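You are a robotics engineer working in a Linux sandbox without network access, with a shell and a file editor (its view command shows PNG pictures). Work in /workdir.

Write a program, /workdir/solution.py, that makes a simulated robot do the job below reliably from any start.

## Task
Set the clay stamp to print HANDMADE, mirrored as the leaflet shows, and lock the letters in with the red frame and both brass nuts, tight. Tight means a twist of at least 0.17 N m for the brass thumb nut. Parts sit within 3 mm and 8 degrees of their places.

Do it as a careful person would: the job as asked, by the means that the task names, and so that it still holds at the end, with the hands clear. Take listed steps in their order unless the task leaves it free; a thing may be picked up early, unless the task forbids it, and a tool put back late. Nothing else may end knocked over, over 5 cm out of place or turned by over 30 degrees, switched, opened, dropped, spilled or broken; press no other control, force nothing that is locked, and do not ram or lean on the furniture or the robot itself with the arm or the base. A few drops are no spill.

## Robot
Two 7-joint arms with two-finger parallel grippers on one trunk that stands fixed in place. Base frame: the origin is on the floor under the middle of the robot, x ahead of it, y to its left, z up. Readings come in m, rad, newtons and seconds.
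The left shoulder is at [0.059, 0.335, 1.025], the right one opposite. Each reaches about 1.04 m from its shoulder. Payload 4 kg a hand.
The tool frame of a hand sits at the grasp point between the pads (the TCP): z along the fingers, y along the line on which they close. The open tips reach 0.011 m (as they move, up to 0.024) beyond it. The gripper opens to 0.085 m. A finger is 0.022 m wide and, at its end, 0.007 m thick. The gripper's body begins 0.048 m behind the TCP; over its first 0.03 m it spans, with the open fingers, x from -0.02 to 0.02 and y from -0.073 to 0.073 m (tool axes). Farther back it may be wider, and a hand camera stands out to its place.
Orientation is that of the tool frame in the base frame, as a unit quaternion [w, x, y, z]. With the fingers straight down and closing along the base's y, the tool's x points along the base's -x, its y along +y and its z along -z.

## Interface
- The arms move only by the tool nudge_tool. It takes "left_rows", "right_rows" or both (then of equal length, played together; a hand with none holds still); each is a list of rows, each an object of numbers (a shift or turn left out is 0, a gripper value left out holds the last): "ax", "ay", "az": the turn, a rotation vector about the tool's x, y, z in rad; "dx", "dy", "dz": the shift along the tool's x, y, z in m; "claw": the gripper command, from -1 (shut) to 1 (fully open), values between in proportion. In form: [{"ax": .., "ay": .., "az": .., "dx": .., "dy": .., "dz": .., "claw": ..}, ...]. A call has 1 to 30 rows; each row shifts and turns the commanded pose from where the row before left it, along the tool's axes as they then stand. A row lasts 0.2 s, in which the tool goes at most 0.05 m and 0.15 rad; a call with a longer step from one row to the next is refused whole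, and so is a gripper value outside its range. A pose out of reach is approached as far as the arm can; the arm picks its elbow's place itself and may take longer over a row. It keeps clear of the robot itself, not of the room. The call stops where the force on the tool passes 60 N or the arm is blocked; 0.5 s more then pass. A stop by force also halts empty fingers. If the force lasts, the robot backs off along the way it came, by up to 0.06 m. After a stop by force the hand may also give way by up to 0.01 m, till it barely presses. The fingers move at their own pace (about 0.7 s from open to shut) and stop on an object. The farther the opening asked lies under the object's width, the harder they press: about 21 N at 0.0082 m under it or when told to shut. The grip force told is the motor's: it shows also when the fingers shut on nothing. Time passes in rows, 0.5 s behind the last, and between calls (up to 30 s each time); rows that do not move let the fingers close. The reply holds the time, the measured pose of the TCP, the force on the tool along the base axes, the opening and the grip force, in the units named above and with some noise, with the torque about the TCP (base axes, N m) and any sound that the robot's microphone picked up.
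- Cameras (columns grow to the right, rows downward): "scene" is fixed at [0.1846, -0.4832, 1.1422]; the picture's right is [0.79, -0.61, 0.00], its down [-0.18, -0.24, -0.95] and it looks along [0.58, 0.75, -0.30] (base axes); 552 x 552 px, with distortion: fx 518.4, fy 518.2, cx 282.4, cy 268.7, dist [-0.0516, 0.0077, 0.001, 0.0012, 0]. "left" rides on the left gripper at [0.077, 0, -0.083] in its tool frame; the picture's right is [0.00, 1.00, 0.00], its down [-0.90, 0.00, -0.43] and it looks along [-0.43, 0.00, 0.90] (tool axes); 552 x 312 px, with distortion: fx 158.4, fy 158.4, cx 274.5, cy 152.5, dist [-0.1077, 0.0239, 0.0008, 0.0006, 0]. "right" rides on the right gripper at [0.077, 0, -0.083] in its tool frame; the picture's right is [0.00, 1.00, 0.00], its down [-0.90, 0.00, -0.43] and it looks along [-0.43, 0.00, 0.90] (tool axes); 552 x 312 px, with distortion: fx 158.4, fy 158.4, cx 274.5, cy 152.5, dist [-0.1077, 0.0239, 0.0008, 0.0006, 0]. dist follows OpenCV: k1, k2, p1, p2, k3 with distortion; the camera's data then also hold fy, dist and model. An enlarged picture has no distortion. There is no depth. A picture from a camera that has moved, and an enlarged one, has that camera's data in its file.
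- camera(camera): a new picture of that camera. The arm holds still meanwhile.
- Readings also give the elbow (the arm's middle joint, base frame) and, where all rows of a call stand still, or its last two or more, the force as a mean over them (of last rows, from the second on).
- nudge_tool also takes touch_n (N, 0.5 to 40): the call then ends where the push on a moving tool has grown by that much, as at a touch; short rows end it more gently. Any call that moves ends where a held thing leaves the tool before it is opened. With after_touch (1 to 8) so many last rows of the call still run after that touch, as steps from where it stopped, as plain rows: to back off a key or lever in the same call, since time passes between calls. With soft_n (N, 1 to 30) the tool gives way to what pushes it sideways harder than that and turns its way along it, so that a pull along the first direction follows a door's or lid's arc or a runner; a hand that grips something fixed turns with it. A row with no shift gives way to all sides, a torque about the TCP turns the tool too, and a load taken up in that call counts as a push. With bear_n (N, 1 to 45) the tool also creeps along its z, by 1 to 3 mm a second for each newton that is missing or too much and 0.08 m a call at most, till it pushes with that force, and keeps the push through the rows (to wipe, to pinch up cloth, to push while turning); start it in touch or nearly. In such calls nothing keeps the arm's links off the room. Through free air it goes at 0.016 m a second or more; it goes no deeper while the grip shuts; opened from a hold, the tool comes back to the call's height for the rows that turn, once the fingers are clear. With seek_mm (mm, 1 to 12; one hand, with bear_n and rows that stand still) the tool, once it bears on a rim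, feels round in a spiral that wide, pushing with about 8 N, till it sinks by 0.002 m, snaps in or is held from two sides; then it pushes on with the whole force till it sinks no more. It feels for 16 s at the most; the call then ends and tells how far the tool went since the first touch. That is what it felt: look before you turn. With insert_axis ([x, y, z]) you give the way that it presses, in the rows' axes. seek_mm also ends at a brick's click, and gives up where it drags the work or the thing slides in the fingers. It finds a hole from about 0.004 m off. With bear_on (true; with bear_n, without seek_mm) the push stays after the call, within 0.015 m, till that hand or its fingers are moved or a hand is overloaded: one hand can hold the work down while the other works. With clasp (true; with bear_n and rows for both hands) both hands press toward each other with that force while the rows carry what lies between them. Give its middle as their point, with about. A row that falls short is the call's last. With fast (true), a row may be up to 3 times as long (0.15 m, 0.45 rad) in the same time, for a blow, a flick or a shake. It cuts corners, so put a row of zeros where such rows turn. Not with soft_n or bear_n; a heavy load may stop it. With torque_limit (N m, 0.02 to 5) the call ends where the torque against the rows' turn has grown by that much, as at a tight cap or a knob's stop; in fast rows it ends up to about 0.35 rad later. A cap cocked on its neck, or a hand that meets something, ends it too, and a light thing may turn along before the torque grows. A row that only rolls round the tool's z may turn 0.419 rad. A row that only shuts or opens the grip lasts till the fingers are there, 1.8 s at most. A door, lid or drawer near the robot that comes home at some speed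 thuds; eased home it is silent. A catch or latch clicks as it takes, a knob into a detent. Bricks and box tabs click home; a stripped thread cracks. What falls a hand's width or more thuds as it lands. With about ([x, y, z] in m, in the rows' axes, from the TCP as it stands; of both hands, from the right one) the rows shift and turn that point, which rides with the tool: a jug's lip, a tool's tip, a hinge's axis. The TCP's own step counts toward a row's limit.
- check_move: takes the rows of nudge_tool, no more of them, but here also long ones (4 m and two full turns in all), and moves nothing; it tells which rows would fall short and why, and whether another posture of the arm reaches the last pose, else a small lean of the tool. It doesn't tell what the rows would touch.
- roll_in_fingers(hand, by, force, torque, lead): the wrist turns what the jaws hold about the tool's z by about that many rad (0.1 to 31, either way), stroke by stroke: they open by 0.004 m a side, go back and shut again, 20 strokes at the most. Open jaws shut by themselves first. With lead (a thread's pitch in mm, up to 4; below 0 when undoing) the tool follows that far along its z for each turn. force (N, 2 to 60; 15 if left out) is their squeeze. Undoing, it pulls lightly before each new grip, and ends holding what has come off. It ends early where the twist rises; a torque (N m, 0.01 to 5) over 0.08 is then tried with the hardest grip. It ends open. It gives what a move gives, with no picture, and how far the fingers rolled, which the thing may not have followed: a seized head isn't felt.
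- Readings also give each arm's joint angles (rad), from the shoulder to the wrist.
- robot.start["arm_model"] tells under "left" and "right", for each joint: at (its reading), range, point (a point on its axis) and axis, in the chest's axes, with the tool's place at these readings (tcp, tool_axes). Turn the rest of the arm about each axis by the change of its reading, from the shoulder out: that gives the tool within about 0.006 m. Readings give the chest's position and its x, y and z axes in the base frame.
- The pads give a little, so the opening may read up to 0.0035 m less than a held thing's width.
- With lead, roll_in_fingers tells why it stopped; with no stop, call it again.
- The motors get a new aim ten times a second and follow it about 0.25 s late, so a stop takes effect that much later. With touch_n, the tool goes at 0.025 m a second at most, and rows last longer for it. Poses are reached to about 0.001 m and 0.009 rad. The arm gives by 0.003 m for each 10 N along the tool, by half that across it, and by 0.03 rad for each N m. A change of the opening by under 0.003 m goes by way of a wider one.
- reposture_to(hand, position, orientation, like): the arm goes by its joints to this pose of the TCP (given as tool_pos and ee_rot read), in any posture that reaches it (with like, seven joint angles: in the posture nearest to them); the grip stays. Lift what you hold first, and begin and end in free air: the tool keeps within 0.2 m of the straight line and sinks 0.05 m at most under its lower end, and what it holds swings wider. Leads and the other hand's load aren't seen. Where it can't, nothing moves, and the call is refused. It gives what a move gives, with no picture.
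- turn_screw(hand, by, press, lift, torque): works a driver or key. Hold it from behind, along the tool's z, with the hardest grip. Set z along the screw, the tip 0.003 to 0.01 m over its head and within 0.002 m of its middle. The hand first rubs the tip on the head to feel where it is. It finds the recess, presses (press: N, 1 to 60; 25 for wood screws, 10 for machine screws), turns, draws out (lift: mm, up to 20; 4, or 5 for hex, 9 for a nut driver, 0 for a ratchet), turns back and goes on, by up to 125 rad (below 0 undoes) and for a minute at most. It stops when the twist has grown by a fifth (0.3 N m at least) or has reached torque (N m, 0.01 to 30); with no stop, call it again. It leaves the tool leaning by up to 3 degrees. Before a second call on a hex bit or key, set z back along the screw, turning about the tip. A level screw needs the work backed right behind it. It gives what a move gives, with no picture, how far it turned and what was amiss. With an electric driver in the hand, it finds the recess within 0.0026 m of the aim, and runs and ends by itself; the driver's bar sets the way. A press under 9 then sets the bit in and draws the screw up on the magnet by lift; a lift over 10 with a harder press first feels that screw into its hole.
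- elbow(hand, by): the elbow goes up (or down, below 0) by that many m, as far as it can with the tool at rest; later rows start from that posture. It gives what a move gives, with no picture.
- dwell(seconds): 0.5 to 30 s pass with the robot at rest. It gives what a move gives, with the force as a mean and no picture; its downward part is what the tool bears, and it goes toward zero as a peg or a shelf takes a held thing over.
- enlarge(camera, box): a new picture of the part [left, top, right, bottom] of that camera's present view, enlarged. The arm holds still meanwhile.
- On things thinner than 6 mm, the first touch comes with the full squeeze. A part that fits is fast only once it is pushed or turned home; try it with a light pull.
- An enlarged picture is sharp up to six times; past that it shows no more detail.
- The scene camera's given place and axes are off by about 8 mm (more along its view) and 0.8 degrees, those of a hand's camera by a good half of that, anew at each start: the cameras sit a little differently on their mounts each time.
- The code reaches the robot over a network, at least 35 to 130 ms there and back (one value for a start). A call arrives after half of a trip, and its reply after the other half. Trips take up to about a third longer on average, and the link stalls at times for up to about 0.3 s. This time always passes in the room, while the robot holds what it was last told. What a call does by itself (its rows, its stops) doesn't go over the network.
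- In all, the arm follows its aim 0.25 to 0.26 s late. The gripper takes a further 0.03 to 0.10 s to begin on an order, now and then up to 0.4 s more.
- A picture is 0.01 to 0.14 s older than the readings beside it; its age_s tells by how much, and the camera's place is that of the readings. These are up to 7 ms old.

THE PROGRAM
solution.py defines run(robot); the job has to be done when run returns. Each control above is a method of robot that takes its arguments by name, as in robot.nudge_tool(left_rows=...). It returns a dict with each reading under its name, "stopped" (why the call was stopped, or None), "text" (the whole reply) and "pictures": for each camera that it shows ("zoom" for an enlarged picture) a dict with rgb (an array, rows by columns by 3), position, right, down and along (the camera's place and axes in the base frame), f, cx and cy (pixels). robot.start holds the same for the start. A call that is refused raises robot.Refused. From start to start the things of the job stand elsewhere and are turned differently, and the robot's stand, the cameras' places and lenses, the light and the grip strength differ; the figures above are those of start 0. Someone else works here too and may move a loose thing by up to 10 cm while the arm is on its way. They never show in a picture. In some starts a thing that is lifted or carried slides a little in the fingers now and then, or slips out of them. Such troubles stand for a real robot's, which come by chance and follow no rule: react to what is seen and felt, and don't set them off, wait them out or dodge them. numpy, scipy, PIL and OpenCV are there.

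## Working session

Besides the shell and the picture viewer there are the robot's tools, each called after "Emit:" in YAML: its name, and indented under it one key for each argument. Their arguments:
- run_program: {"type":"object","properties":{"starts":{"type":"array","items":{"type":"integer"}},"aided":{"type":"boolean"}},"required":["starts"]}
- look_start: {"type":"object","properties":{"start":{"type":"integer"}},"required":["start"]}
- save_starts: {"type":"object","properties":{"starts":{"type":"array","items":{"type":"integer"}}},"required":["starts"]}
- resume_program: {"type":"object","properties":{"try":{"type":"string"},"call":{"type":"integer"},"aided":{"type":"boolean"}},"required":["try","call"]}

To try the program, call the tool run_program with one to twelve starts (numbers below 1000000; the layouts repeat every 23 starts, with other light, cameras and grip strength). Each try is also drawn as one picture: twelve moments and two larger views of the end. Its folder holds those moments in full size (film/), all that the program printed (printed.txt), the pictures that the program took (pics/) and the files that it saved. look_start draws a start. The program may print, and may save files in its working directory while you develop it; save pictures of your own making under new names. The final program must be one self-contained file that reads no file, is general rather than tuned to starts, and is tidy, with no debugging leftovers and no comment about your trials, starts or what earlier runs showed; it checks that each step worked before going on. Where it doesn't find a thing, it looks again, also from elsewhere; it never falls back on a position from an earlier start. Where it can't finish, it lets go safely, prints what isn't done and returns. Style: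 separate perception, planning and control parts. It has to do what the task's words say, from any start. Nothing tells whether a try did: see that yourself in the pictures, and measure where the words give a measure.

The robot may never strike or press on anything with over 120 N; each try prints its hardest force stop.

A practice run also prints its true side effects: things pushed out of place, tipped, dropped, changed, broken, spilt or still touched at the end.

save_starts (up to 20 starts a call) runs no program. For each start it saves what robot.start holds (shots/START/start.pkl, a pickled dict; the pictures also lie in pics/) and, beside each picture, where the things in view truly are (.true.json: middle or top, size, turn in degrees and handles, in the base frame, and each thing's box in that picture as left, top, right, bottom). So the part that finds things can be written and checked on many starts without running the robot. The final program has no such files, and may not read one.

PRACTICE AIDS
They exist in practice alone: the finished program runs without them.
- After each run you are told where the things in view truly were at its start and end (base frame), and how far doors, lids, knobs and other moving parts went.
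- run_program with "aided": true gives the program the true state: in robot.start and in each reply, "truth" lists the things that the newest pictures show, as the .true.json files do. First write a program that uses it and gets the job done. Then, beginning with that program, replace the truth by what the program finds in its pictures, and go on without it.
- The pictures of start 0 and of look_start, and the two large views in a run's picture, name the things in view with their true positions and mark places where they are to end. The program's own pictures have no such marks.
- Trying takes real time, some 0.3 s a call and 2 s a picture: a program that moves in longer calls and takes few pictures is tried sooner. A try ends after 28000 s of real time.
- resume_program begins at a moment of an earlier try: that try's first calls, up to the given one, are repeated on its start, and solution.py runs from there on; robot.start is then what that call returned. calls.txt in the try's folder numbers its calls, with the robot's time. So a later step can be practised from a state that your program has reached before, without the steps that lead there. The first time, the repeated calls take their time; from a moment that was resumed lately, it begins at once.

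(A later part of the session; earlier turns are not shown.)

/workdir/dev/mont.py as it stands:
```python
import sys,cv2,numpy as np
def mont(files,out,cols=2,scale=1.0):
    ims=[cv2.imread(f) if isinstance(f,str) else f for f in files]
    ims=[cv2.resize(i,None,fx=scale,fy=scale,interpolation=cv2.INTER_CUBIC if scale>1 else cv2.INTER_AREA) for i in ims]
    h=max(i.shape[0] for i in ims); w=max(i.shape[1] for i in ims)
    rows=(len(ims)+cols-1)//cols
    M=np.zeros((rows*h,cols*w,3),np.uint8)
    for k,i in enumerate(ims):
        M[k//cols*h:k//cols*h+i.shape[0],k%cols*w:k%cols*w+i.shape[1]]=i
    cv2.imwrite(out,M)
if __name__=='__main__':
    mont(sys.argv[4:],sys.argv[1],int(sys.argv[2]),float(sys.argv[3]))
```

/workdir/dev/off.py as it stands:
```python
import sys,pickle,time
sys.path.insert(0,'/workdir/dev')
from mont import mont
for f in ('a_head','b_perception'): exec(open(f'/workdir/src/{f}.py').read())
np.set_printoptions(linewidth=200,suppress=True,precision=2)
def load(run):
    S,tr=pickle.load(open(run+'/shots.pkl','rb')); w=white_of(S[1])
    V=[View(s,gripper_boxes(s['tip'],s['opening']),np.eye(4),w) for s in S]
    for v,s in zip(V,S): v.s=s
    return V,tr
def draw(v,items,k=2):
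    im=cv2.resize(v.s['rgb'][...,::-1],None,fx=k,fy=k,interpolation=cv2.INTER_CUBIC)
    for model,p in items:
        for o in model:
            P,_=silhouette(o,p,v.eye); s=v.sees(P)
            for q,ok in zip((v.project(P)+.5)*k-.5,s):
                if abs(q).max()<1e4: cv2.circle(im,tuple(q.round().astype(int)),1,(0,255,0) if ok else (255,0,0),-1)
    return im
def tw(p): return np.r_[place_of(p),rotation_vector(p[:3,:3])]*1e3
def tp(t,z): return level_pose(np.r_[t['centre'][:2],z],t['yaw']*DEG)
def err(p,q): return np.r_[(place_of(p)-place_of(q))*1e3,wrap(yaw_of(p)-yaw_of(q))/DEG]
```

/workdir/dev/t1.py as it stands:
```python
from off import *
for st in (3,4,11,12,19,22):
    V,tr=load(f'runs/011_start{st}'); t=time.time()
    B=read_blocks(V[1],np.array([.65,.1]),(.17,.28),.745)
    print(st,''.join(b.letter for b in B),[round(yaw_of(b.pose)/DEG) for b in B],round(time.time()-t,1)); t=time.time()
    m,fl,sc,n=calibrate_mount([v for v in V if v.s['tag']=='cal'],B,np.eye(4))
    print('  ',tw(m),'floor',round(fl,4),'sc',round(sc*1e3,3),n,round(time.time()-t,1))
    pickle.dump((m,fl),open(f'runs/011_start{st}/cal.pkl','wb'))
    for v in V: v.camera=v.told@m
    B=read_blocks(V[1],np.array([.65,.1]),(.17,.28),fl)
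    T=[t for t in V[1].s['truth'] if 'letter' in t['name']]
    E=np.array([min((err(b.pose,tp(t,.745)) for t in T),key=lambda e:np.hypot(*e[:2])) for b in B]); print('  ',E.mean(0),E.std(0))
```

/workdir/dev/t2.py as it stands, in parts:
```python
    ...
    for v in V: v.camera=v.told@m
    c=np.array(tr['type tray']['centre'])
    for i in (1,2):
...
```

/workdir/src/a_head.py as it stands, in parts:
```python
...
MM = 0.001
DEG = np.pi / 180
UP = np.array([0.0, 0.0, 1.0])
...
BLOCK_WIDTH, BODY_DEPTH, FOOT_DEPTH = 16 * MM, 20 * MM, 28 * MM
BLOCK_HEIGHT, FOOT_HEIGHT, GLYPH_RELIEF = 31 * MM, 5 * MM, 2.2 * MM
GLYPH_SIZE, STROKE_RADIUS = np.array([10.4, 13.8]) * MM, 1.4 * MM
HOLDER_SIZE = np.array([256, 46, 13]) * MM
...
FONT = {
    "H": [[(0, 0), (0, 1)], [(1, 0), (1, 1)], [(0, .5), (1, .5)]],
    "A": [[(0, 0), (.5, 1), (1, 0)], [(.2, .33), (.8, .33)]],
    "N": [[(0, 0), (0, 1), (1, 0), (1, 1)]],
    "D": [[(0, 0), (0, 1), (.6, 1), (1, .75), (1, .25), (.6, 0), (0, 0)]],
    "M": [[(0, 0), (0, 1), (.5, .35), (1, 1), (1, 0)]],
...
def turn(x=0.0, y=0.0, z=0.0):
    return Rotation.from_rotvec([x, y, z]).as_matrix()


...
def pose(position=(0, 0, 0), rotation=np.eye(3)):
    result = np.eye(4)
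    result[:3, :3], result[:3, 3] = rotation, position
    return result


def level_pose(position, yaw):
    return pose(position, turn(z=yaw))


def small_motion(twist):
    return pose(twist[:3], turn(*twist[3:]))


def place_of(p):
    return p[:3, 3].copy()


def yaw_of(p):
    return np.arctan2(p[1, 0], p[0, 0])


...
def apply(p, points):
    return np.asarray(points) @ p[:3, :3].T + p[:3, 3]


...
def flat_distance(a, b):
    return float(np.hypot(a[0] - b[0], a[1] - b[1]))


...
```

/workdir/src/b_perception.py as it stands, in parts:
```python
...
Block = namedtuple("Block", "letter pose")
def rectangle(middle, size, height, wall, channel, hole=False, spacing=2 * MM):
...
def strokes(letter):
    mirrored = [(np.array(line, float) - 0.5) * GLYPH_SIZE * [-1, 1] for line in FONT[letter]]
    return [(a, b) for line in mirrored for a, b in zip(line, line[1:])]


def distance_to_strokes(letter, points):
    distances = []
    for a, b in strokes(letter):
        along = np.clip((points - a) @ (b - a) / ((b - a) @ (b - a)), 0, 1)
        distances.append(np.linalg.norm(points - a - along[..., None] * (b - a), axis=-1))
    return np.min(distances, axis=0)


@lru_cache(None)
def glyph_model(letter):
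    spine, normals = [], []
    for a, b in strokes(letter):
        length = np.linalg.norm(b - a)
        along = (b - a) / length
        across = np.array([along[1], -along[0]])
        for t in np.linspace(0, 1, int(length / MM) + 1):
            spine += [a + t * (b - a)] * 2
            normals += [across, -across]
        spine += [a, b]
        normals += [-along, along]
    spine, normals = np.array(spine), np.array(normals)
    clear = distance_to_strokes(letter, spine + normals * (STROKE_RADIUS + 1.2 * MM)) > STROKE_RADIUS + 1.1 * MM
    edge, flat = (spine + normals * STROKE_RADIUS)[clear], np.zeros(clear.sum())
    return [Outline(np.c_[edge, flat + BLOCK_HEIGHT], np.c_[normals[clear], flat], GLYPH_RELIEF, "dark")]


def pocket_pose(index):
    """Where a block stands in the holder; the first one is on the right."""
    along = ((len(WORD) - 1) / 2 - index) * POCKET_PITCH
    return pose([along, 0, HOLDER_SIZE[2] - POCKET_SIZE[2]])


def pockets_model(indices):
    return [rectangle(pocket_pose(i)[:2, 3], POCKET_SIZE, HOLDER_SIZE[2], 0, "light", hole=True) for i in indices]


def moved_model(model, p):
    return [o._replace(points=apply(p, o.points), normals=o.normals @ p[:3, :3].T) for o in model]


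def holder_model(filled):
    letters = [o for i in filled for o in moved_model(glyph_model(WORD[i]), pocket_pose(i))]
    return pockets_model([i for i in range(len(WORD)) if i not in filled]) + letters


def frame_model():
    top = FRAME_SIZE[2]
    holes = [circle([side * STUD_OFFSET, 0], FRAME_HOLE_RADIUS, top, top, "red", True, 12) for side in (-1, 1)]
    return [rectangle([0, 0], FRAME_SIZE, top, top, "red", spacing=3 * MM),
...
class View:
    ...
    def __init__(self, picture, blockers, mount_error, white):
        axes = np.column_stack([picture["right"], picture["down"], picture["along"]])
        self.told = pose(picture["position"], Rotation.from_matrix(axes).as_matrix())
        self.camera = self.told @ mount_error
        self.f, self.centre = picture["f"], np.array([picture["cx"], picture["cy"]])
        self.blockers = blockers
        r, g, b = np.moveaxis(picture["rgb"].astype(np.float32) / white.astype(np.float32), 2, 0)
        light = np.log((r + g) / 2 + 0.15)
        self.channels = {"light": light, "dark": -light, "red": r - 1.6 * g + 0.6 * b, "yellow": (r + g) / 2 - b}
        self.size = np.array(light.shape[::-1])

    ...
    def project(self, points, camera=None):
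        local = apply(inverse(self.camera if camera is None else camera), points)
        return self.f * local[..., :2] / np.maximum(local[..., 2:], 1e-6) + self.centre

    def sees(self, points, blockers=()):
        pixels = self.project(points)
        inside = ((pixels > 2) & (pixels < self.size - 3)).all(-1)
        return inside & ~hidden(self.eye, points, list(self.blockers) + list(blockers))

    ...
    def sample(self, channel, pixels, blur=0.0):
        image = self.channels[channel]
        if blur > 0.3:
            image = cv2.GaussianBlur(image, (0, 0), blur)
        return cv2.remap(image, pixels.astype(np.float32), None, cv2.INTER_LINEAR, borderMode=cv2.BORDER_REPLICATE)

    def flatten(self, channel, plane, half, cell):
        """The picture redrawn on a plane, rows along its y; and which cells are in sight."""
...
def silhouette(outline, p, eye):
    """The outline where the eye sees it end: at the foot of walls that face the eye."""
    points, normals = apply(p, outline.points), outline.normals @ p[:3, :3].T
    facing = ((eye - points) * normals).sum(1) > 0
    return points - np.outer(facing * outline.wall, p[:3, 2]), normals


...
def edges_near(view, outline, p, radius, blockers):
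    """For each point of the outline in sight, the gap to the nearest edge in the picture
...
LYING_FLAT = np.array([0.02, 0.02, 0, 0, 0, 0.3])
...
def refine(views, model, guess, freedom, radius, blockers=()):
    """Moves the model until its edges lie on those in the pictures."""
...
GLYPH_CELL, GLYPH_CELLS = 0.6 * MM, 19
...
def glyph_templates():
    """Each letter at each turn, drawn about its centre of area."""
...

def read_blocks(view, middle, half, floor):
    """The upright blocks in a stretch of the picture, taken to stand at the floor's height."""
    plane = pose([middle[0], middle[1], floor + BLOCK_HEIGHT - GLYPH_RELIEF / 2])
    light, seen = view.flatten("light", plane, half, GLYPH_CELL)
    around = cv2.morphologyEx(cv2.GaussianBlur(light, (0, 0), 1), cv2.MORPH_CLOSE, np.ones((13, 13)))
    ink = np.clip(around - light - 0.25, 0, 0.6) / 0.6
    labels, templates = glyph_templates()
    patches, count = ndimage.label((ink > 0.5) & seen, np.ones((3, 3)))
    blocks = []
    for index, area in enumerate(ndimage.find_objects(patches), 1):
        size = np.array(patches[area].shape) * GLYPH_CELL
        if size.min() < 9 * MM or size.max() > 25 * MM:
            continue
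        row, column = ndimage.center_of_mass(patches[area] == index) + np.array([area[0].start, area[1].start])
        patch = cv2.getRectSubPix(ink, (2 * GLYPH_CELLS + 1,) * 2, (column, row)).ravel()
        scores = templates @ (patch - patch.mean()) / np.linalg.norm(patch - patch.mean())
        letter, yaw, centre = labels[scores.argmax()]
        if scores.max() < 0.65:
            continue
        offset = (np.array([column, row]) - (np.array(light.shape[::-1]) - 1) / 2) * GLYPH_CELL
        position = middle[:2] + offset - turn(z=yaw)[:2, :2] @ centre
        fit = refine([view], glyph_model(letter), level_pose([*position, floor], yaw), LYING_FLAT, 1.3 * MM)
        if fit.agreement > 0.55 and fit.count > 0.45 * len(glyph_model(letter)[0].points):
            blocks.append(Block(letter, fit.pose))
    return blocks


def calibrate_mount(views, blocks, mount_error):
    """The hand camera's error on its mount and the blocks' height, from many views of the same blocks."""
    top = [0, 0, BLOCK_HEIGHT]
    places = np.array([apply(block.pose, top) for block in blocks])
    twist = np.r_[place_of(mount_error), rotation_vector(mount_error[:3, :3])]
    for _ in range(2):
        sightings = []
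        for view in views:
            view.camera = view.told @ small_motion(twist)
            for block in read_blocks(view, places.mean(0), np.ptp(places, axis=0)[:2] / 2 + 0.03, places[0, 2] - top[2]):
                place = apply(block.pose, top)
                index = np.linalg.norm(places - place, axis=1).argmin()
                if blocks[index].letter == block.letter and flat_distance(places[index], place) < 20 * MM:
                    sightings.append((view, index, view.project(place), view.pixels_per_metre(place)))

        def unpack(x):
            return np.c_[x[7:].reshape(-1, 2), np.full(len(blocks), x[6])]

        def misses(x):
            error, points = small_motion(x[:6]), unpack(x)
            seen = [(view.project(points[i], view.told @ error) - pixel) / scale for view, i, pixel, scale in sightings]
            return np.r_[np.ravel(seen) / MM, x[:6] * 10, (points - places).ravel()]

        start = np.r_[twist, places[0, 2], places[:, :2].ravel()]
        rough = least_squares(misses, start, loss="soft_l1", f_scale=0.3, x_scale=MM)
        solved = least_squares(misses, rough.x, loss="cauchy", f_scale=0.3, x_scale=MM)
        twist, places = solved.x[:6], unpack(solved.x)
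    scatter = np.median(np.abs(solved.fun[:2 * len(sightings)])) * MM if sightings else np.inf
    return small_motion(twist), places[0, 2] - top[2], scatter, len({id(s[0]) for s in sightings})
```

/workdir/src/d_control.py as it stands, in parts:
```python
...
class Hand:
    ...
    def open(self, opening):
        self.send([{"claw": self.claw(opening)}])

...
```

View /tmp/m.png

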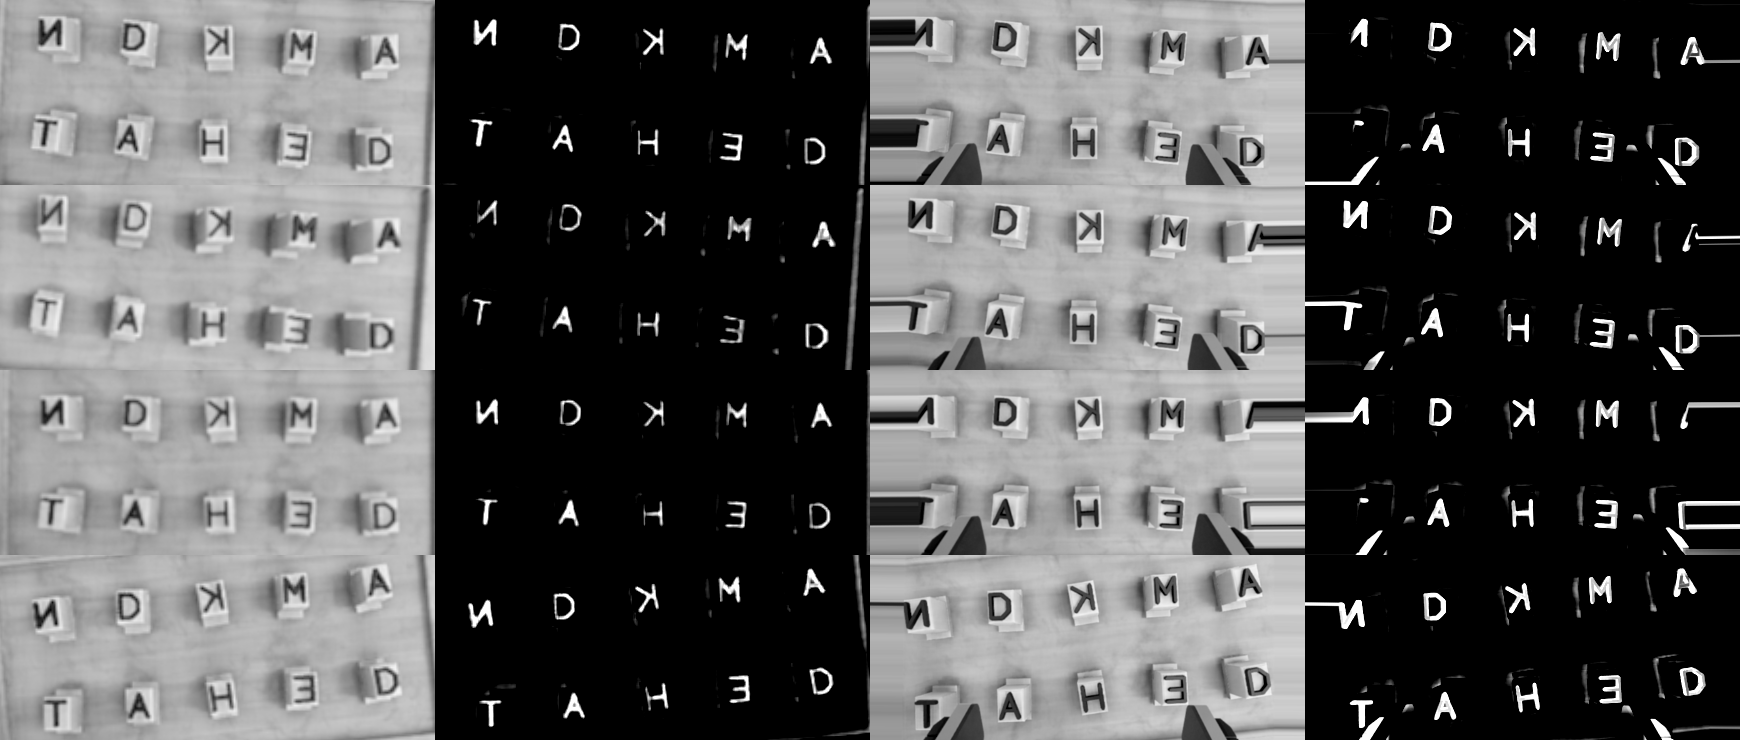

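```bash
cd /workdir; python3 - <<'EOF'
p='src/b_perception.py'; s=open(p).read()
a=s.index("def read_blocks("); b=s.index("def calibrate_mount")
s=s[:a]+'''def read_glyph(view, ink, pixel, position, floor):
    """The block that best explains the patch of ink about a pixel, if one does."""
    labels, templates = glyph_templates()
    shifts = np.array([(x, y) for x in (-1.5, 0, 1.5) for y in (-1.5, 0, 1.5)])
    patches = np.array([cv2.getRectSubPix(ink, (2 * GLYPH_CELLS + 1,) * 2, tuple(pixel + s)).ravel() for s in shifts])
    patches -= patches.mean(1, keepdims=True)
    scores = templates @ patches.T / np.linalg.norm(patches, axis=1)
    candidates = {}
    for index in np.argsort(-scores.max(1))[:40]:
        letter, yaw, middle = labels[index]
        if letter in candidates or scores[index].max() < max(0.6, scores.max() - 0.1):
            continue
        place = position + shifts[scores[index].argmax()] * GLYPH_CELL - turn(z=yaw)[:2, :2] @ middle
        fit = refine([view], glyph_model(letter), level_pose([*place, floor], yaw), LYING_FLAT, 1.3 * MM)
        sound = fit.agreement > 0.6 and fit.count > 0.5 * len(glyph_model(letter)[0].points)
        candidates[letter] = (sound * (scores[index].max() + 0.5 * fit.agreement), Block(letter, fit.pose))
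    merit, block = max(candidates.values(), key=lambda c: c[0], default=(0, None))
    return block if merit > 0 else None


def read_blocks(view, middle, half, floor):
    """The upright blocks in a stretch of the picture, taken to stand at the floor's height."""
    plane = pose([middle[0], middle[1], floor + BLOCK_HEIGHT - GLYPH_RELIEF / 2])
    bright, seen = view.flatten("bright", plane, half, GLYPH_CELL)
    if not seen.any():
        return []
    ink = np.clip((0.8 - bright / np.percentile(bright[seen], 60)) / 0.45, 0, 1).astype(np.float32)
    blocks = []
    for threshold in (0.5, 0.75):
        patches, _ = ndimage.label((ink > threshold) & seen, np.ones((3, 3)))
        for index, area in enumerate(ndimage.find_objects(patches), 1):
            size = np.array(patches[area].shape) * GLYPH_CELL
            if size.min() < 9 * MM or size.max() > 25 * MM:
                continue
            pixel = np.argwhere(patches[area] == index).mean(0)[::-1] + [area[1].start, area[0].start]
            position = middle[:2] + (pixel - (np.array(ink.shape[::-1]) - 1) / 2) * GLYPH_CELL
            if all(flat_distance(place_of(block.pose), position) > 10 * MM for block in blocks):
                blocks += filter(None, [read_glyph(view, ink, pixel, position, floor)])
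    return blocks


'''+s[b:]
s=s.replace('''self.channels = {"light": light, "dark": -light, "red": r - 1.6 * g + 0.6 * b, "yellow": (r + g) / 2 - b}''','''self.channels = {"bright": r, "light": light, "dark": -light,
                         "red": r - 1.6 * g + 0.6 * b, "yellow": (r + g) / 2 - b}''')
open(p,'w').write(s)
EOF
python3 dev/t1.py
cat > dev/t3.py <<'EOF'
from off import *
import __main__ as M, off
# glyph dimensions from all calibration views
for st in (3,4,12,19):
    V,tr=load(f'runs/011_start{st}'); m,fl=pickle.load(open(f'runs/011_start{st}/cal.pkl','rb'))
    C=[v for v in V if v.s['tag']=='cal']
    for v in C: v.camera=v.told@m
    B=read_blocks(C[0],np.array(tr['type tray']['centre']),(.06,.07),fl)
    obs=[]
    for vi,v in enumerate(C):
      for j,b in enumerate(B):
        o=glyph_model(b.letter)[0]; f=refine([v],[o],b.pose,LYING_FLAT,.001)
        if f.agreement<.7 or f.count<.9*len(o.points) or flat_distance(place_of(f.pose),place_of(b.pose))>.001: continue
        P,N=silhouette(o,f.pose,v.eye); seen=v.sees(P+N*.0007)&v.sees(P-N*.0003); e=edges_near(v,o,f.pose,.0006,())
        k=np.where(seen)[0][e.strong]; px=v.project(P[k]); al=v.project(P[k]+np.cross(UP,N[k])*1e-5)-px; al/=np.linalg.norm(al,axis=1)[:,None]; out=al[:,::-1]*[1,-1]; out*=np.sign(((v.project(P[k]+N[k]*1e-5)-px)*out).sum(1))[:,None]
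        obs.append((v,j,(o.points[k,:2]-o.normals[k,:2]*STROKE_RADIUS)/GLYPH_SIZE,o.normals[k,:2],((v.eye-P[k])*N[k]).sum(1)>0,px+out*(e.gaps/e.pixel)[e.strong,None],out,e.pixel[0]))
    def res(x):
        r=[]
        for v,j,c,n,fac,q,out,pix in obs:
            b=x[12+3*j:15+3*j]; P=np.c_[c*x[7:9]+n*x[9],-x[10]*fac]@turn(z=b[2]).T+[b[0],b[1],x[6]]
            r.append((((v.project(P,v.told@small_motion(x[:6]))-q)*out).sum(1)+x[11]*1e3)*pix*1e3)
        return np.concatenate(r)
    x0=np.r_[tw(m)/1e3,fl+.031,GLYPH_SIZE,STROKE_RADIUS,GLYPH_RELIEF,0,np.ravel([[*b.pose[:2,3],yaw_of(b.pose)] for b in B])]
    s=least_squares(res,x0,loss='soft_l1',f_scale=.1,x_scale=1e-3,max_nfev=25)
    print(st,len(obs),s.x[:12]*1e3,np.median(abs(s.fun)))
EOF
python3 dev/t3.py
```

```text
3 ADAMEKHDANTTM [-90, 90, -128, -96, -97, -89, 89, 83, -97, 86, -98, -162, -84] 0.5
   [ 1.37  5.09 -2.26  3.03  5.91 -7.29] floor 0.7438 sc 0.085 8 2.5
   [17.03  3.24 -1.15  5.09] [40.63 26.31  0.   82.41]
4 TDAAEMHKADTN [67, 93, -85, -107, -92, -92, 93, -84, -95, 87, -94, -89] 0.3
   [  0.81   1.46  -4.97  -3.59   6.12 -13.08] floor 0.744 sc 0.069 8 2.6
   [ 21.89 -14.7   -0.97  14.32] [46.26 38.9   0.   68.48]
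11 ADTAAMEANKHATANATATM [-89, 84, -39, 71, -69, -97, -99, -126, 121, -91, 87, -113, -177, -100, 122, 102, 169, 67, -155, -95] 0.5
   [ -0.62  -3.73  -3.71   1.92   2.06 -16.29] floor 0.7438 sc 0.088 8 3.3
   [ 23.88  20.27  -1.24 -20.58] [39.64 37.57  0.   79.3 ]
12 TADMEAKHDANTT [-36, -89, 90, -95, -97, -121, -90, -90, 83, -98, 88, -98, -164] 0.2
   [ 1.33  1.44  8.66  2.12  2.72 -1.19] floor 0.7438 sc 0.08 8 3.8
   [ 7.06  7.78 -1.23 -9.25] [22.82 16.19  0.   73.1 ]
19 TADAEMAKHDANTTT [80, -87, 93, 120, -94, -93, -117, -87, 91, 85, -96, -92, -96, -170, 30] 0.4
   [-0.21 -1.23  7.09 -1.12 -1.85 -0.24] floor 0.7439 sc 0.079 8 3.0
   [21.32 -1.69 -1.05 -5.63] [44.15 28.02  0.   64.27]
22 TDAAETHKNDTNTT [76, 99, -80, -121, -86, 179, 99, -79, -72, 69, -88, 94, -161, -89] 0.4
   [  2.42  -3.73 -13.54 -15.36  -4.85   2.59] floor 0.7437 sc 0.099 8 3.9
   [13.46  2.89 -1.26  4.1 ] [34.9  21.53  0.   83.48]
3 31 [  1.47   5.2   -3.27   3.57   5.69 -14.08 774.8   10.52  14.07   1.37   2.41  -0.24] 0.10324495617719714
4 33 [  0.77   1.38  -6.11  -4.33   6.35 -14.4  775.16  10.39  13.91   1.35   2.45  -0.19] 0.10215886373555327
12 31 [  1.28   1.46   7.22   1.96   3.    -1.15 774.76  10.47  14.01   1.4    2.39  -0.29] 0.08335464334016898
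19 26 [ -0.18  -1.43   4.95  -2.59  -1.88   5.85 775.04  10.44  13.91   1.28   2.26  -0.15] 0.08664960930018514
```

```bash
cd /workdir; sed -i 's/BLOCK_HEIGHT, FOOT_HEIGHT, GLYPH_RELIEF = .*/BLOCK_HEIGHT, FOOT_HEIGHT, GLYPH_RELIEF = 30.5 * MM, 5 * MM, 2.4 * MM/; s/np.array(\[10.4, 13.8\])/np.array([10.47, 14.0])/' src/a_head.py
cat > dev/t4.py <<'EOF'
import off
from off import *
src=open('/workdir/src/b_perception.py').read().replace("        candidates[letter] = (","        DBG.append((letter,fit,scores[index].max(),ink[int(pixel[1])-14:int(pixel[1])+15,int(pixel[0])-14:int(pixel[0])+15].std()))\n        candidates[letter] = (")
exec(src,off.__dict__); off.DBG=DBG=[]
G=[];Bd=[]
for st in (3,4,11,12,19,22):
    V,tr=load(f'runs/011_start{st}'); m,fl=pickle.load(open(f'runs/011_start{st}/cal.pkl','rb'))
    for v in V[:10]:
        v.camera=v.told@m; DBG.clear()
        off.read_blocks(v,np.array([.65,.1]),(.17,.28),.7444)
        T=[t for t in V[1].s['truth'] if 'letter' in t['name']]
        for l,f,s,c in DBG:
            t=min(T,key=lambda t:flat_distance(t['centre'],place_of(f.pose))); near=flat_distance(t['centre'],place_of(f.pose))<.005
            (G if near and t['name'][7].upper()==l else Bd).append((round(s,2),round(f.agreement,2),round(f.count/len(glyph_model(l)[0].points),2),l,v.s['tag'],near))
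print(len(G),len(Bd))
for g in sorted(G)[:25]: print(*g,end=' | ')
print('\n')
for g in sorted(Bd)[::-1][:45]: print(*g,end=' | ')
EOF
python3 dev/t4.py
cat > dev/t5.py <<'EOF'
from off import *
ims=[]
st=4
V,tr=load(f'runs/011_start{st}'); m,fl=pickle.load(open(f'runs/011_start{st}/cal.pkl','rb'))
for v in V: v.camera=v.told@m
fl=.7445
blockm=[rectangle([0,0],[.016,.028],.005,0,'light'),rectangle([0,0],[.016,.028],.0,0,'light'),rectangle([0,0],[.016,.020],BLOCK_HEIGHT-GLYPH_RELIEF,0,'light')]
c=np.array(tr['letter k block']['centre'])
for i in (4,5,6,9):
    v=V[i]; B=read_blocks(v,c,(.02,.02),fl)
    if not B: continue
    b=B[0]; im=draw(v,[(blockm+glyph_model('K'),b.pose)],4); u=((v.project(apply(b.pose,[0,0,.015]))+.5)*4).astype(int); im=cv2.copyMakeBorder(im,300,300,300,300,0); ims.append(im[u[1]+60:u[1]+540,u[0]+80:u[0]+520])
mont(ims,'/tmp/m.png',4,1)
EOF
python3 dev/t5.py
```

```text
313 482
0.6 0.89 0.36 N cal True | 0.61 0.66 0.47 M cal True | 0.61 0.74 0.47 M cal True | 0.62 0.86 0.86 K over True | 0.63 0.93 0.69 D over True | 0.63 1.0 0.69 A cal True | 0.64 0.84 0.84 M over True | 0.64 0.92 0.92 M over True | 0.65 0.81 0.47 M cal True | 0.65 0.87 0.87 A over True | 0.65 0.94 0.69 N cal True | 0.66 1.0 1.0 H over True | 0.67 0.91 0.91 H over True | 0.67 0.94 0.94 M over True | 0.67 1.0 0.62 A cal True | 0.68 0.95 0.95 K over True | 0.68 0.96 0.58 A cal True | 0.68 0.96 0.96 E over True | 0.68 1.0 0.76 N cal True | 0.69 0.95 0.95 K over True | 0.69 1.0 1.0 H over True | 0.7 0.96 0.96 E over True | 0.7 0.96 0.96 E over True | 0.7 0.97 0.97 D over True | 0.71 0.86 0.86 N over True | 

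0.92 0.84 0.84 M cal True | 0.89 0.81 0.81 M cal True | 0.89 0.77 0.69 M cal True | 0.88 0.82 0.82 M cal True | 0.88 0.79 0.79 M over True | 0.87 0.84 0.84 N cal True | 0.87 0.84 0.84 M over True | 0.87 0.81 0.81 M cal True | 0.87 0.79 0.79 M over True | 0.87 0.77 0.77 M cal True | 0.87 0.77 0.77 H cal True | 0.87 0.77 0.77 H cal True | 0.87 0.76 0.76 H cal True | 0.87 0.71 0.71 H cal True | 0.87 0.54 0.54 N cal True | 0.86 0.82 0.82 M cal True | 0.86 0.77 0.77 H cal True | 0.86 0.77 0.77 H cal True | 0.86 0.76 0.76 H cal True | 0.86 0.73 0.73 M cal True | 0.86 0.73 0.73 H cal True | 0.86 0.7 0.59 H cal True | 0.86 0.69 0.69 N cal True | 0.86 0.67 0.67 N cal True | 0.86 0.64 0.64 H cal True | 0.85 0.85 0.85 M cal True | 0.85 0.84 0.84 M cal True | 0.85 0.82 0.82 M over True | 0.85 0.82 0.82 M cal True | 0.85 0.81 0.81 M cal True | 0.85 0.79 0.79 M cal True | 0.85 0.79 0.79 M cal True | 0.85 0.79 0.79 H cal True | 0.85 0.78 0.61 M cal True | 0.85 0.77 0.77 H cal True | 0.85 0.77 0.77 H cal True | 0.85 0.76 0.76 M over True | 0.85 0.76 0.76 H over True | 0.85 0.76 0.56 H cal True | 0.85 0.74 0.74 H cal True | 0.85 0.74 0.74 H cal True | 0.85 0.73 0.73 H cal True | 0.85 0.71 0.71 N cal True | 0.85 0.7 0.7 N cal True | 0.85 0.7 0.7 N cal True | 
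```

View /tmp/m.png

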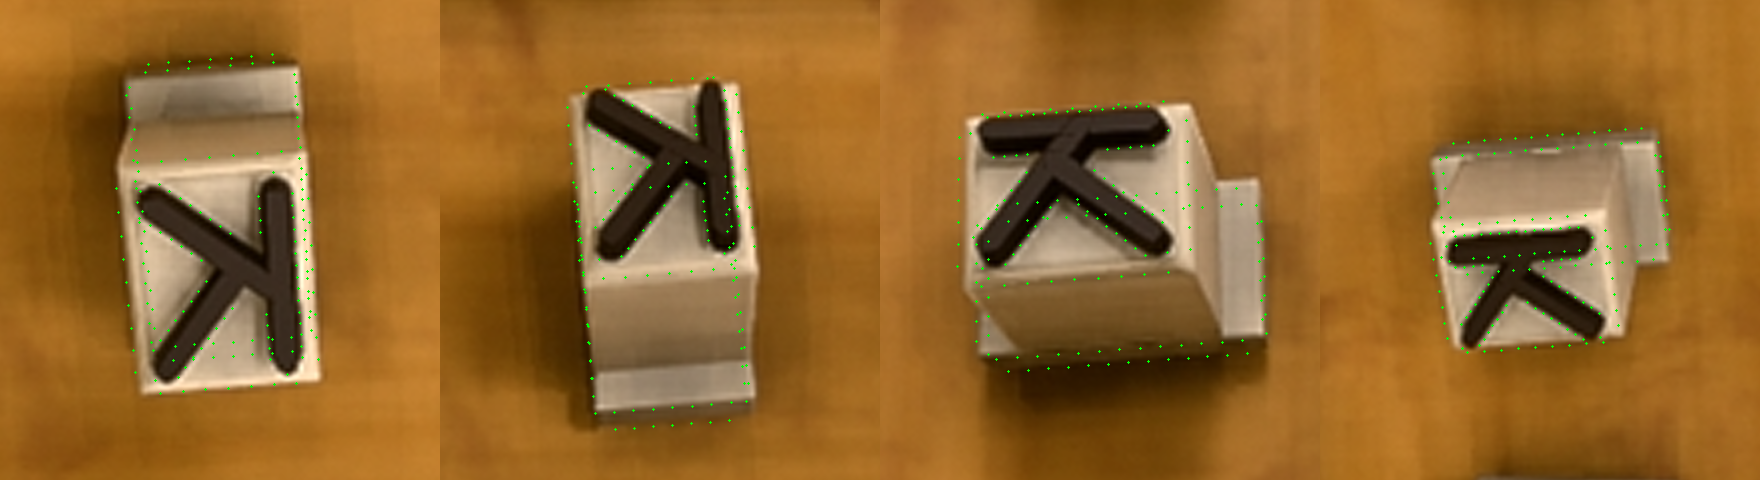

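```bash
cd /workdir; cat >> dev/t4.py <<'EOF'
print('\n')
for g in sorted([b for b in Bd if not b[-1]],key=lambda b:-b[1])[:40]: print(*g[:-1],end=' | ')
print('\n')
for g in sorted(G,key=lambda b:b[1])[:25]: print(*g[:-1],end=' | ')
EOF
python3 dev/t4.py | tail -3
```

```text
0.68 0.91 0.91 T over | 0.69 0.91 0.91 T over | 0.71 0.89 0.89 A over | 0.63 0.89 0.89 A over | 0.69 0.89 0.89 A over | 0.68 0.89 0.89 A over | 0.63 0.87 0.87 A over | 0.65 0.87 0.87 T over | 0.66 0.87 0.87 A over | 0.63 0.87 0.87 T over | 0.61 0.87 0.87 A over | 0.67 0.87 0.87 T cal | 0.71 0.87 0.87 T cal | 0.69 0.87 0.87 T over | 0.63 0.87 0.87 T over | 0.62 0.84 0.84 T over | 0.65 0.84 0.84 A over | 0.62 0.84 0.84 A over | 0.61 0.84 0.84 T over | 0.62 0.84 0.84 T over | 0.69 0.84 0.84 T cal | 0.65 0.84 0.84 T over | 0.61 0.84 0.84 T cal | 0.61 0.83 0.83 K over | 0.68 0.82 0.82 A over | 0.65 0.82 0.82 T cal | 0.69 0.82 0.8 T cal | 0.68 0.82 0.82 A over | 0.62 0.82 0.82 T over | 0.62 0.82 0.82 T cal | 0.67 0.82 0.82 T over | 0.68 0.82 0.82 T over | 0.62 0.82 0.82 T cal | 0.67 0.8 0.8 T over | 0.6 0.8 0.8 A over | 0.69 0.8 0.8 T over | 0.6 0.8 0.8 A over | 0.6 0.8 0.8 T over | 0.64 0.8 0.8 A cal | 0.64 0.8 0.8 T cal | 

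0.61 0.66 0.47 M cal | 0.93 0.69 0.69 K cal | 0.95 0.71 0.71 K cal | 0.88 0.71 0.71 M cal | 0.89 0.72 0.72 D over | 0.76 0.73 0.73 A over | 0.95 0.73 0.73 A cal | 0.61 0.74 0.47 M cal | 0.89 0.74 0.74 N over | 0.91 0.75 0.75 D cal | 0.91 0.76 0.76 A over | 0.93 0.77 0.77 M cal | 0.82 0.78 0.78 A over | 0.92 0.78 0.71 A cal | 0.82 0.8 0.8 T over | 0.96 0.8 0.8 A cal | 0.65 0.81 0.47 M cal | 0.93 0.82 0.82 D cal | 0.82 0.82 0.82 D over | 0.89 0.82 0.82 D cal | 0.76 0.83 0.83 K cal | 0.91 0.84 0.84 A cal | 0.64 0.84 0.84 M over | 0.81 0.84 0.84 D over | 0.92 0.84 0.84 A cal | 
```

```bash
cd /workdir; python3 - <<'EOF'
p='src/b_perception.py'; s=open(p).read()
s=s.replace('''    ink = np.clip((0.8 - bright / np.percentile(bright[seen], 60)) / 0.45, 0, 1).astype(np.float32)
    blocks = []
    for threshold in (0.5, 0.75):''','''    ink = np.clip((0.9 - bright / np.percentile(bright[seen], 60)) / 0.55, 0, 1).astype(np.float32)
    blocks = []
    for threshold in (0.45, 0.6, 0.8):''')
s=s.replace('''        sound = fit.agreement > 0.6 and fit.count > 0.5 * len(glyph_model(letter)[0].points)
''','''        sound = fit.count > 0.6 * len(glyph_model(letter)[0].points) and dark_on_pale(view, letter, fit.pose) > 0.3
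''')
s=s.replace('''def read_glyph(''','''def dark_on_pale(view, letter, p):
    """How much paler most of the block's face is than most of the letter's strokes."""
    outline = glyph_model(letter)[0]
    points, normals = silhouette(outline, p, view.eye)
    face = view.sample("pale", view.project(points + normals * 0.9 * MM)[None])
    ink = view.sample("pale", view.project(points - normals * STROKE_RADIUS)[None])
    return np.percentile(face, 35) - np.percentile(ink, 65)


def read_glyph(''')
s=s.replace('''{"bright": r, "light"''','''{"bright": r, "pale": np.log(b + 0.15), "light"''')
open(p,'w').write(s)
EOF
sed -i 's/,ink\[int(pixel.*std()))/,dark_on_pale(view,letter,fit.pose)))/; s/,l,v.s\[.tag.\],near))/,l,v.s["tag"],round(float(c),2),near))/' dev/t4.py
cat >> dev/t4.py <<'EOF'
print('\nlowest contrast true')
for g in sorted(G,key=lambda b:b[5])[:15]: print(*g[:-1],end=' | ')
print('\nlowest ncc true')
for g in sorted(G)[:15]: print(*g[:-1],end=' | ')
print('\nhighest contrast false')
for g in sorted([b for b in Bd if not b[-1]],key=lambda b:-b[5])[:25]: print(*g[:-1],end=' | ')
EOF
python3 dev/t4.py | tail -6
```

```text
lowest contrast true
0.63 0.81 0.47 M cal -0.18 | 0.63 0.81 0.47 M cal -0.18 | 0.62 0.81 0.47 M cal -0.18 | 0.93 1.0 1.0 E cal 0.02 | 0.93 1.0 1.0 E cal 0.02 | 0.94 1.0 1.0 E cal 0.02 | 0.94 1.0 1.0 E cal 0.1 | 0.94 1.0 1.0 E cal 0.1 | 0.94 1.0 1.0 E cal 0.1 | 0.92 0.91 0.91 E cal 0.13 | 0.92 0.91 0.91 E cal 0.13 | 0.92 0.91 0.91 E cal 0.13 | 0.91 1.0 1.0 E cal 0.16 | 0.92 1.0 1.0 E cal 0.16 | 0.94 1.0 1.0 E cal 0.16 | 
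lowest ncc true
0.61 0.74 0.47 M cal 0.4 | 0.62 0.81 0.47 M cal -0.18 | 0.62 0.92 0.92 M over 1.14 | 0.62 0.93 0.69 D over 0.8 | 0.62 1.0 0.69 A cal 0.65 | 0.63 0.81 0.47 M cal -0.18 | 0.63 0.81 0.47 M cal -0.18 | 0.63 0.84 0.84 M over 0.7 | 0.63 0.86 0.86 K over 0.58 | 0.64 0.66 0.47 M cal 0.37 | 0.64 0.87 0.87 A over 0.87 | 0.64 0.91 0.91 D over 1.06 | 0.64 1.0 1.0 H over 0.97 | 0.65 0.91 0.91 H over 0.74 | 0.65 0.94 0.69 N cal 1.05 | 
highest contrast false
0.65 0.73 0.73 T over 0.52 | 0.68 0.67 0.67 A over 0.47 | 0.67 0.73 0.73 T over 0.46 | 0.72 0.69 0.69 A cal 0.41 | 0.65 0.78 0.78 T over 0.41 | 0.64 0.73 0.73 T over 0.41 | 0.67 0.56 0.56 A over 0.38 | 0.67 0.64 0.64 A cal 0.36 | 0.72 0.64 0.62 T cal 0.35 | 0.61 0.8 0.8 T cal 0.33 | 0.7 0.71 0.71 T cal 0.32 | 0.69 0.87 0.87 T cal 0.31 | 0.61 0.71 0.71 A over 0.3 | 0.63 0.8 0.8 T cal 0.3 | 0.68 0.67 0.67 A cal 0.3 | 0.67 0.64 0.64 A over 0.29 | 0.64 0.62 0.62 A over 0.28 | 0.67 0.67 0.67 A cal 0.28 | 0.62 0.58 0.58 A cal 0.27 | 0.69 0.58 0.58 T over 0.26 | 0.72 0.6 0.6 A cal 0.26 | 0.67 0.84 0.84 T cal 0.26 | 0.72 0.64 0.64 A cal 0.26 | 0.63 0.71 0.71 T cal 0.25 | 0.63 0.71 0.71 A cal 0.25 | 
```

```bash
cd /workdir; python3 - <<'EOF'
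p='src/b_perception.py'; s=open(p).read()
a=s.index("@lru_cache(None)\ndef glyph_templates"); b=s.index("def calibrate_mount")
s=s[:a]+'''@lru_cache(None)
def glyph_templates():
    """Each letter at each turn, drawn about its centre of area, and the block's face as a mask."""
    steps = np.arange(-GLYPH_CELLS, GLYPH_CELLS + 1) * GLYPH_CELL
    grid = np.stack(np.meshgrid(steps, steps), -1).reshape(-1, 2)
    labels, images, masks = [], [], []
    for letter in FONT:
        middle = grid[distance_to_strokes(letter, grid) < STROKE_RADIUS].mean(0)
        for yaw in np.arange(-180, 180, 6) * DEG:
            points = grid @ turn(z=yaw)[:2, :2] + middle
            mask = (np.abs(points) < [BLOCK_WIDTH / 2 - 0.4 * MM, BODY_DEPTH / 2 - 0.4 * MM]).all(1)
            image = np.clip((STROKE_RADIUS + 0.2 * MM - distance_to_strokes(letter, points)) / (1.4 * MM) + 0.5, 0, 1)
            image = (image - image[mask].mean()) * mask
            labels.append((letter, yaw, middle))
            images.append(image / np.linalg.norm(image))
            masks.append(mask)
    return labels, np.array(images), np.array(masks, float)


def dark_on_pale(view, letter, p):
    """How much paler the block's face is than the letter's strokes."""
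    points, normals = silhouette(glyph_model(letter)[0], p, view.eye)
    face = view.sample("pale", view.project(points + normals * 0.9 * MM)[None])
    ink = view.sample("pale", view.project(points - normals * STROKE_RADIUS)[None])
    return np.median(face) - np.median(ink)


def read_glyph(view, ink, pixel, position, floor):
    """The block that best explains the patch of ink about a pixel, if one does."""
    labels, templates, masks = glyph_templates()
    shifts = np.array([(x, y) for x in range(-2, 3) for y in range(-2, 3)]) * 1.1
    patches = np.array([cv2.getRectSubPix(ink, (2 * GLYPH_CELLS + 1,) * 2, tuple(pixel + s)).ravel() for s in shifts]).T
    spread = masks @ patches ** 2 - (masks @ patches) ** 2 / masks.sum(1, keepdims=True)
    scores = templates @ patches / np.sqrt(np.maximum(spread, 1e-6))
    candidates = {}
    for index in np.argsort(-scores.max(1))[:40]:
        letter, yaw, middle = labels[index]
        if letter in candidates or scores[index].max() < max(0.74, scores.max() - 0.06):
            continue
        place = position + shifts[scores[index].argmax()] * GLYPH_CELL - turn(z=yaw)[:2, :2] @ middle
        fit = refine([view], glyph_model(letter), level_pose([*place, floor], yaw), LYING_FLAT, 1.3 * MM)
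        sound = fit.count > 0.6 * len(glyph_model(letter)[0].points) and dark_on_pale(view, letter, fit.pose) > 0.4
        candidates[letter] = (sound * (scores[index].max() + 0.3 * fit.agreement), Block(letter, fit.pose))
    merit, block = max(candidates.values(), key=lambda c: c[0], default=(0, None))
    return block if merit > 0 else None


def read_blocks(view, middle, half, floor):
    """The upright blocks in a stretch of the picture, taken to stand at the floor's height."""
    plane = pose([middle[0], middle[1], floor + BLOCK_HEIGHT - GLYPH_RELIEF / 2])
    bright, seen = view.flatten("bright", plane, half, GLYPH_CELL)
    if not seen.any():
        return []
    ink = np.clip(1 - bright / np.percentile(bright[seen], 60), 0, 1).astype(np.float32)
    blocks = []
    for threshold in (0.35, 0.45, 0.55):
        patches, _ = ndimage.label((ink > threshold) & seen, np.ones((3, 3)))
        for index, area in enumerate(ndimage.find_objects(patches), 1):
            size = np.array(patches[area].shape) * GLYPH_CELL
            if size.min() < 9 * MM or size.max() > 25 * MM:
                continue
            pixel = np.argwhere(patches[area] == index).mean(0)[::-1] + [area[1].start, area[0].start]
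            position = middle[:2] + (pixel - (np.array(ink.shape[::-1]) - 1) / 2) * GLYPH_CELL
            if all(flat_distance(place_of(block.pose), position) > 10 * MM for block in blocks):
                blocks += filter(None, [read_glyph(view, ink, pixel, position, floor)])
    return blocks


'''+s[b:]
open(p,'w').write(s)
EOF
python3 dev/t4.py | tail -6; python3 dev/t1.py
```

```text
lowest contrast true
0.9 1.0 1.0 H cal 0.29 | 0.91 1.0 1.0 H cal 0.29 | 0.92 1.0 1.0 H cal 0.29 | 0.89 0.94 0.94 M cal 0.34 | 0.88 0.94 0.94 M cal 0.34 | 0.89 0.94 0.94 M cal 0.34 | 0.87 0.95 0.95 M cal 0.36 | 0.87 0.95 0.95 M cal 0.36 | 0.88 0.95 0.95 M cal 0.36 | 0.92 1.0 1.0 H cal 0.37 | 0.91 1.0 1.0 H cal 0.37 | 0.9 1.0 1.0 H cal 0.37 | 0.93 1.0 1.0 H cal 0.38 | 0.93 1.0 1.0 H cal 0.38 | 0.93 1.0 1.0 H cal 0.38 | 
lowest ncc true
0.74 1.0 0.6 M cal 1.29 | 0.74 1.0 0.61 N cal 1.44 | 0.75 0.96 0.58 A cal 1.28 | 0.75 0.96 0.58 A cal 1.28 | 0.75 0.96 0.58 A cal 1.28 | 0.76 1.0 0.6 M cal 1.29 | 0.8 0.96 0.96 E over 0.76 | 0.8 1.0 0.69 M cal 0.79 | 0.81 0.97 0.69 A cal 1.2 | 0.82 0.84 0.84 D over 0.87 | 0.82 0.88 0.88 E cal 0.46 | 0.82 0.93 0.93 N over 0.88 | 0.82 0.94 0.69 N cal 1.52 | 0.82 0.95 0.75 D cal 1.24 | 0.82 0.97 0.7 D cal 1.13 | 
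highest contrast false
0.75 0.51 0.51 T cal 0.3 | 3 ADMEKANTHD [-90, 88, -96, -97, -89, -98, 86, -98, -91, 84] 0.5
   [ 1.45  5.14 -2.39  3.32  5.45 -7.65] floor 0.7445 sc 0.083 8 2.2
   [-0.35  0.89 -0.55 17.61] [ 0.54  0.22  0.   53.47]
4 DAMKADTNEH [93, -85, -92, -84, -95, 88, -94, 90, -92, -87] 0.3
   [ 0.86  1.49 -5.04 -3.72  5.75 -8.66] floor 0.7447 sc 0.082 8 2.5
   [-0.91  0.05 -0.32 17.8 ] [ 0.74  0.56  0.   53.53]
11 ADMEKHDATN [-89, 87, -97, -99, -91, -92, 79, -100, -100, 83] 0.3
   [ -0.56  -3.64  -4.32   2.58   1.63 -13.62] floor 0.7443 sc 0.096 8 2.0
   [ 1.75  1.82 -0.67 -0.35] [1.18 0.61 0.   1.52]
12 ADMEKDNTHA [-90, 90, -95, -97, -90, 82, -92, -98, -90, -98] 0.2
   [ 1.32  1.46  8.7   2.25  2.73 -1.44] floor 0.7444 sc 0.092 8 1.8
   [-0.31  0.9  -0.64 -0.14] [0.48 0.41 0.   1.64]
19 AENTDMKHDA [-87, -94, 88, -95, 92, -93, -87, -89, 85, -96] 0.2
   [-0.14 -1.28  6.99 -1.38 -2.32  1.54] floor 0.7445 sc 0.094 8 1.8
   [-0.81 -0.47 -0.46 16.79] [ 0.83  0.74  0.   52.92]
22 AEKNHAT [-80, -86, -79, 94, -81, -89, -89] 0.3
   [  2.39  -3.66 -14.16 -14.71  -4.61   3.78] floor 0.7444 sc 0.107 8 2.3
   [-0.7   0.28 -0.61 17.62] [ 0.54  0.46  0.   54.02]
```

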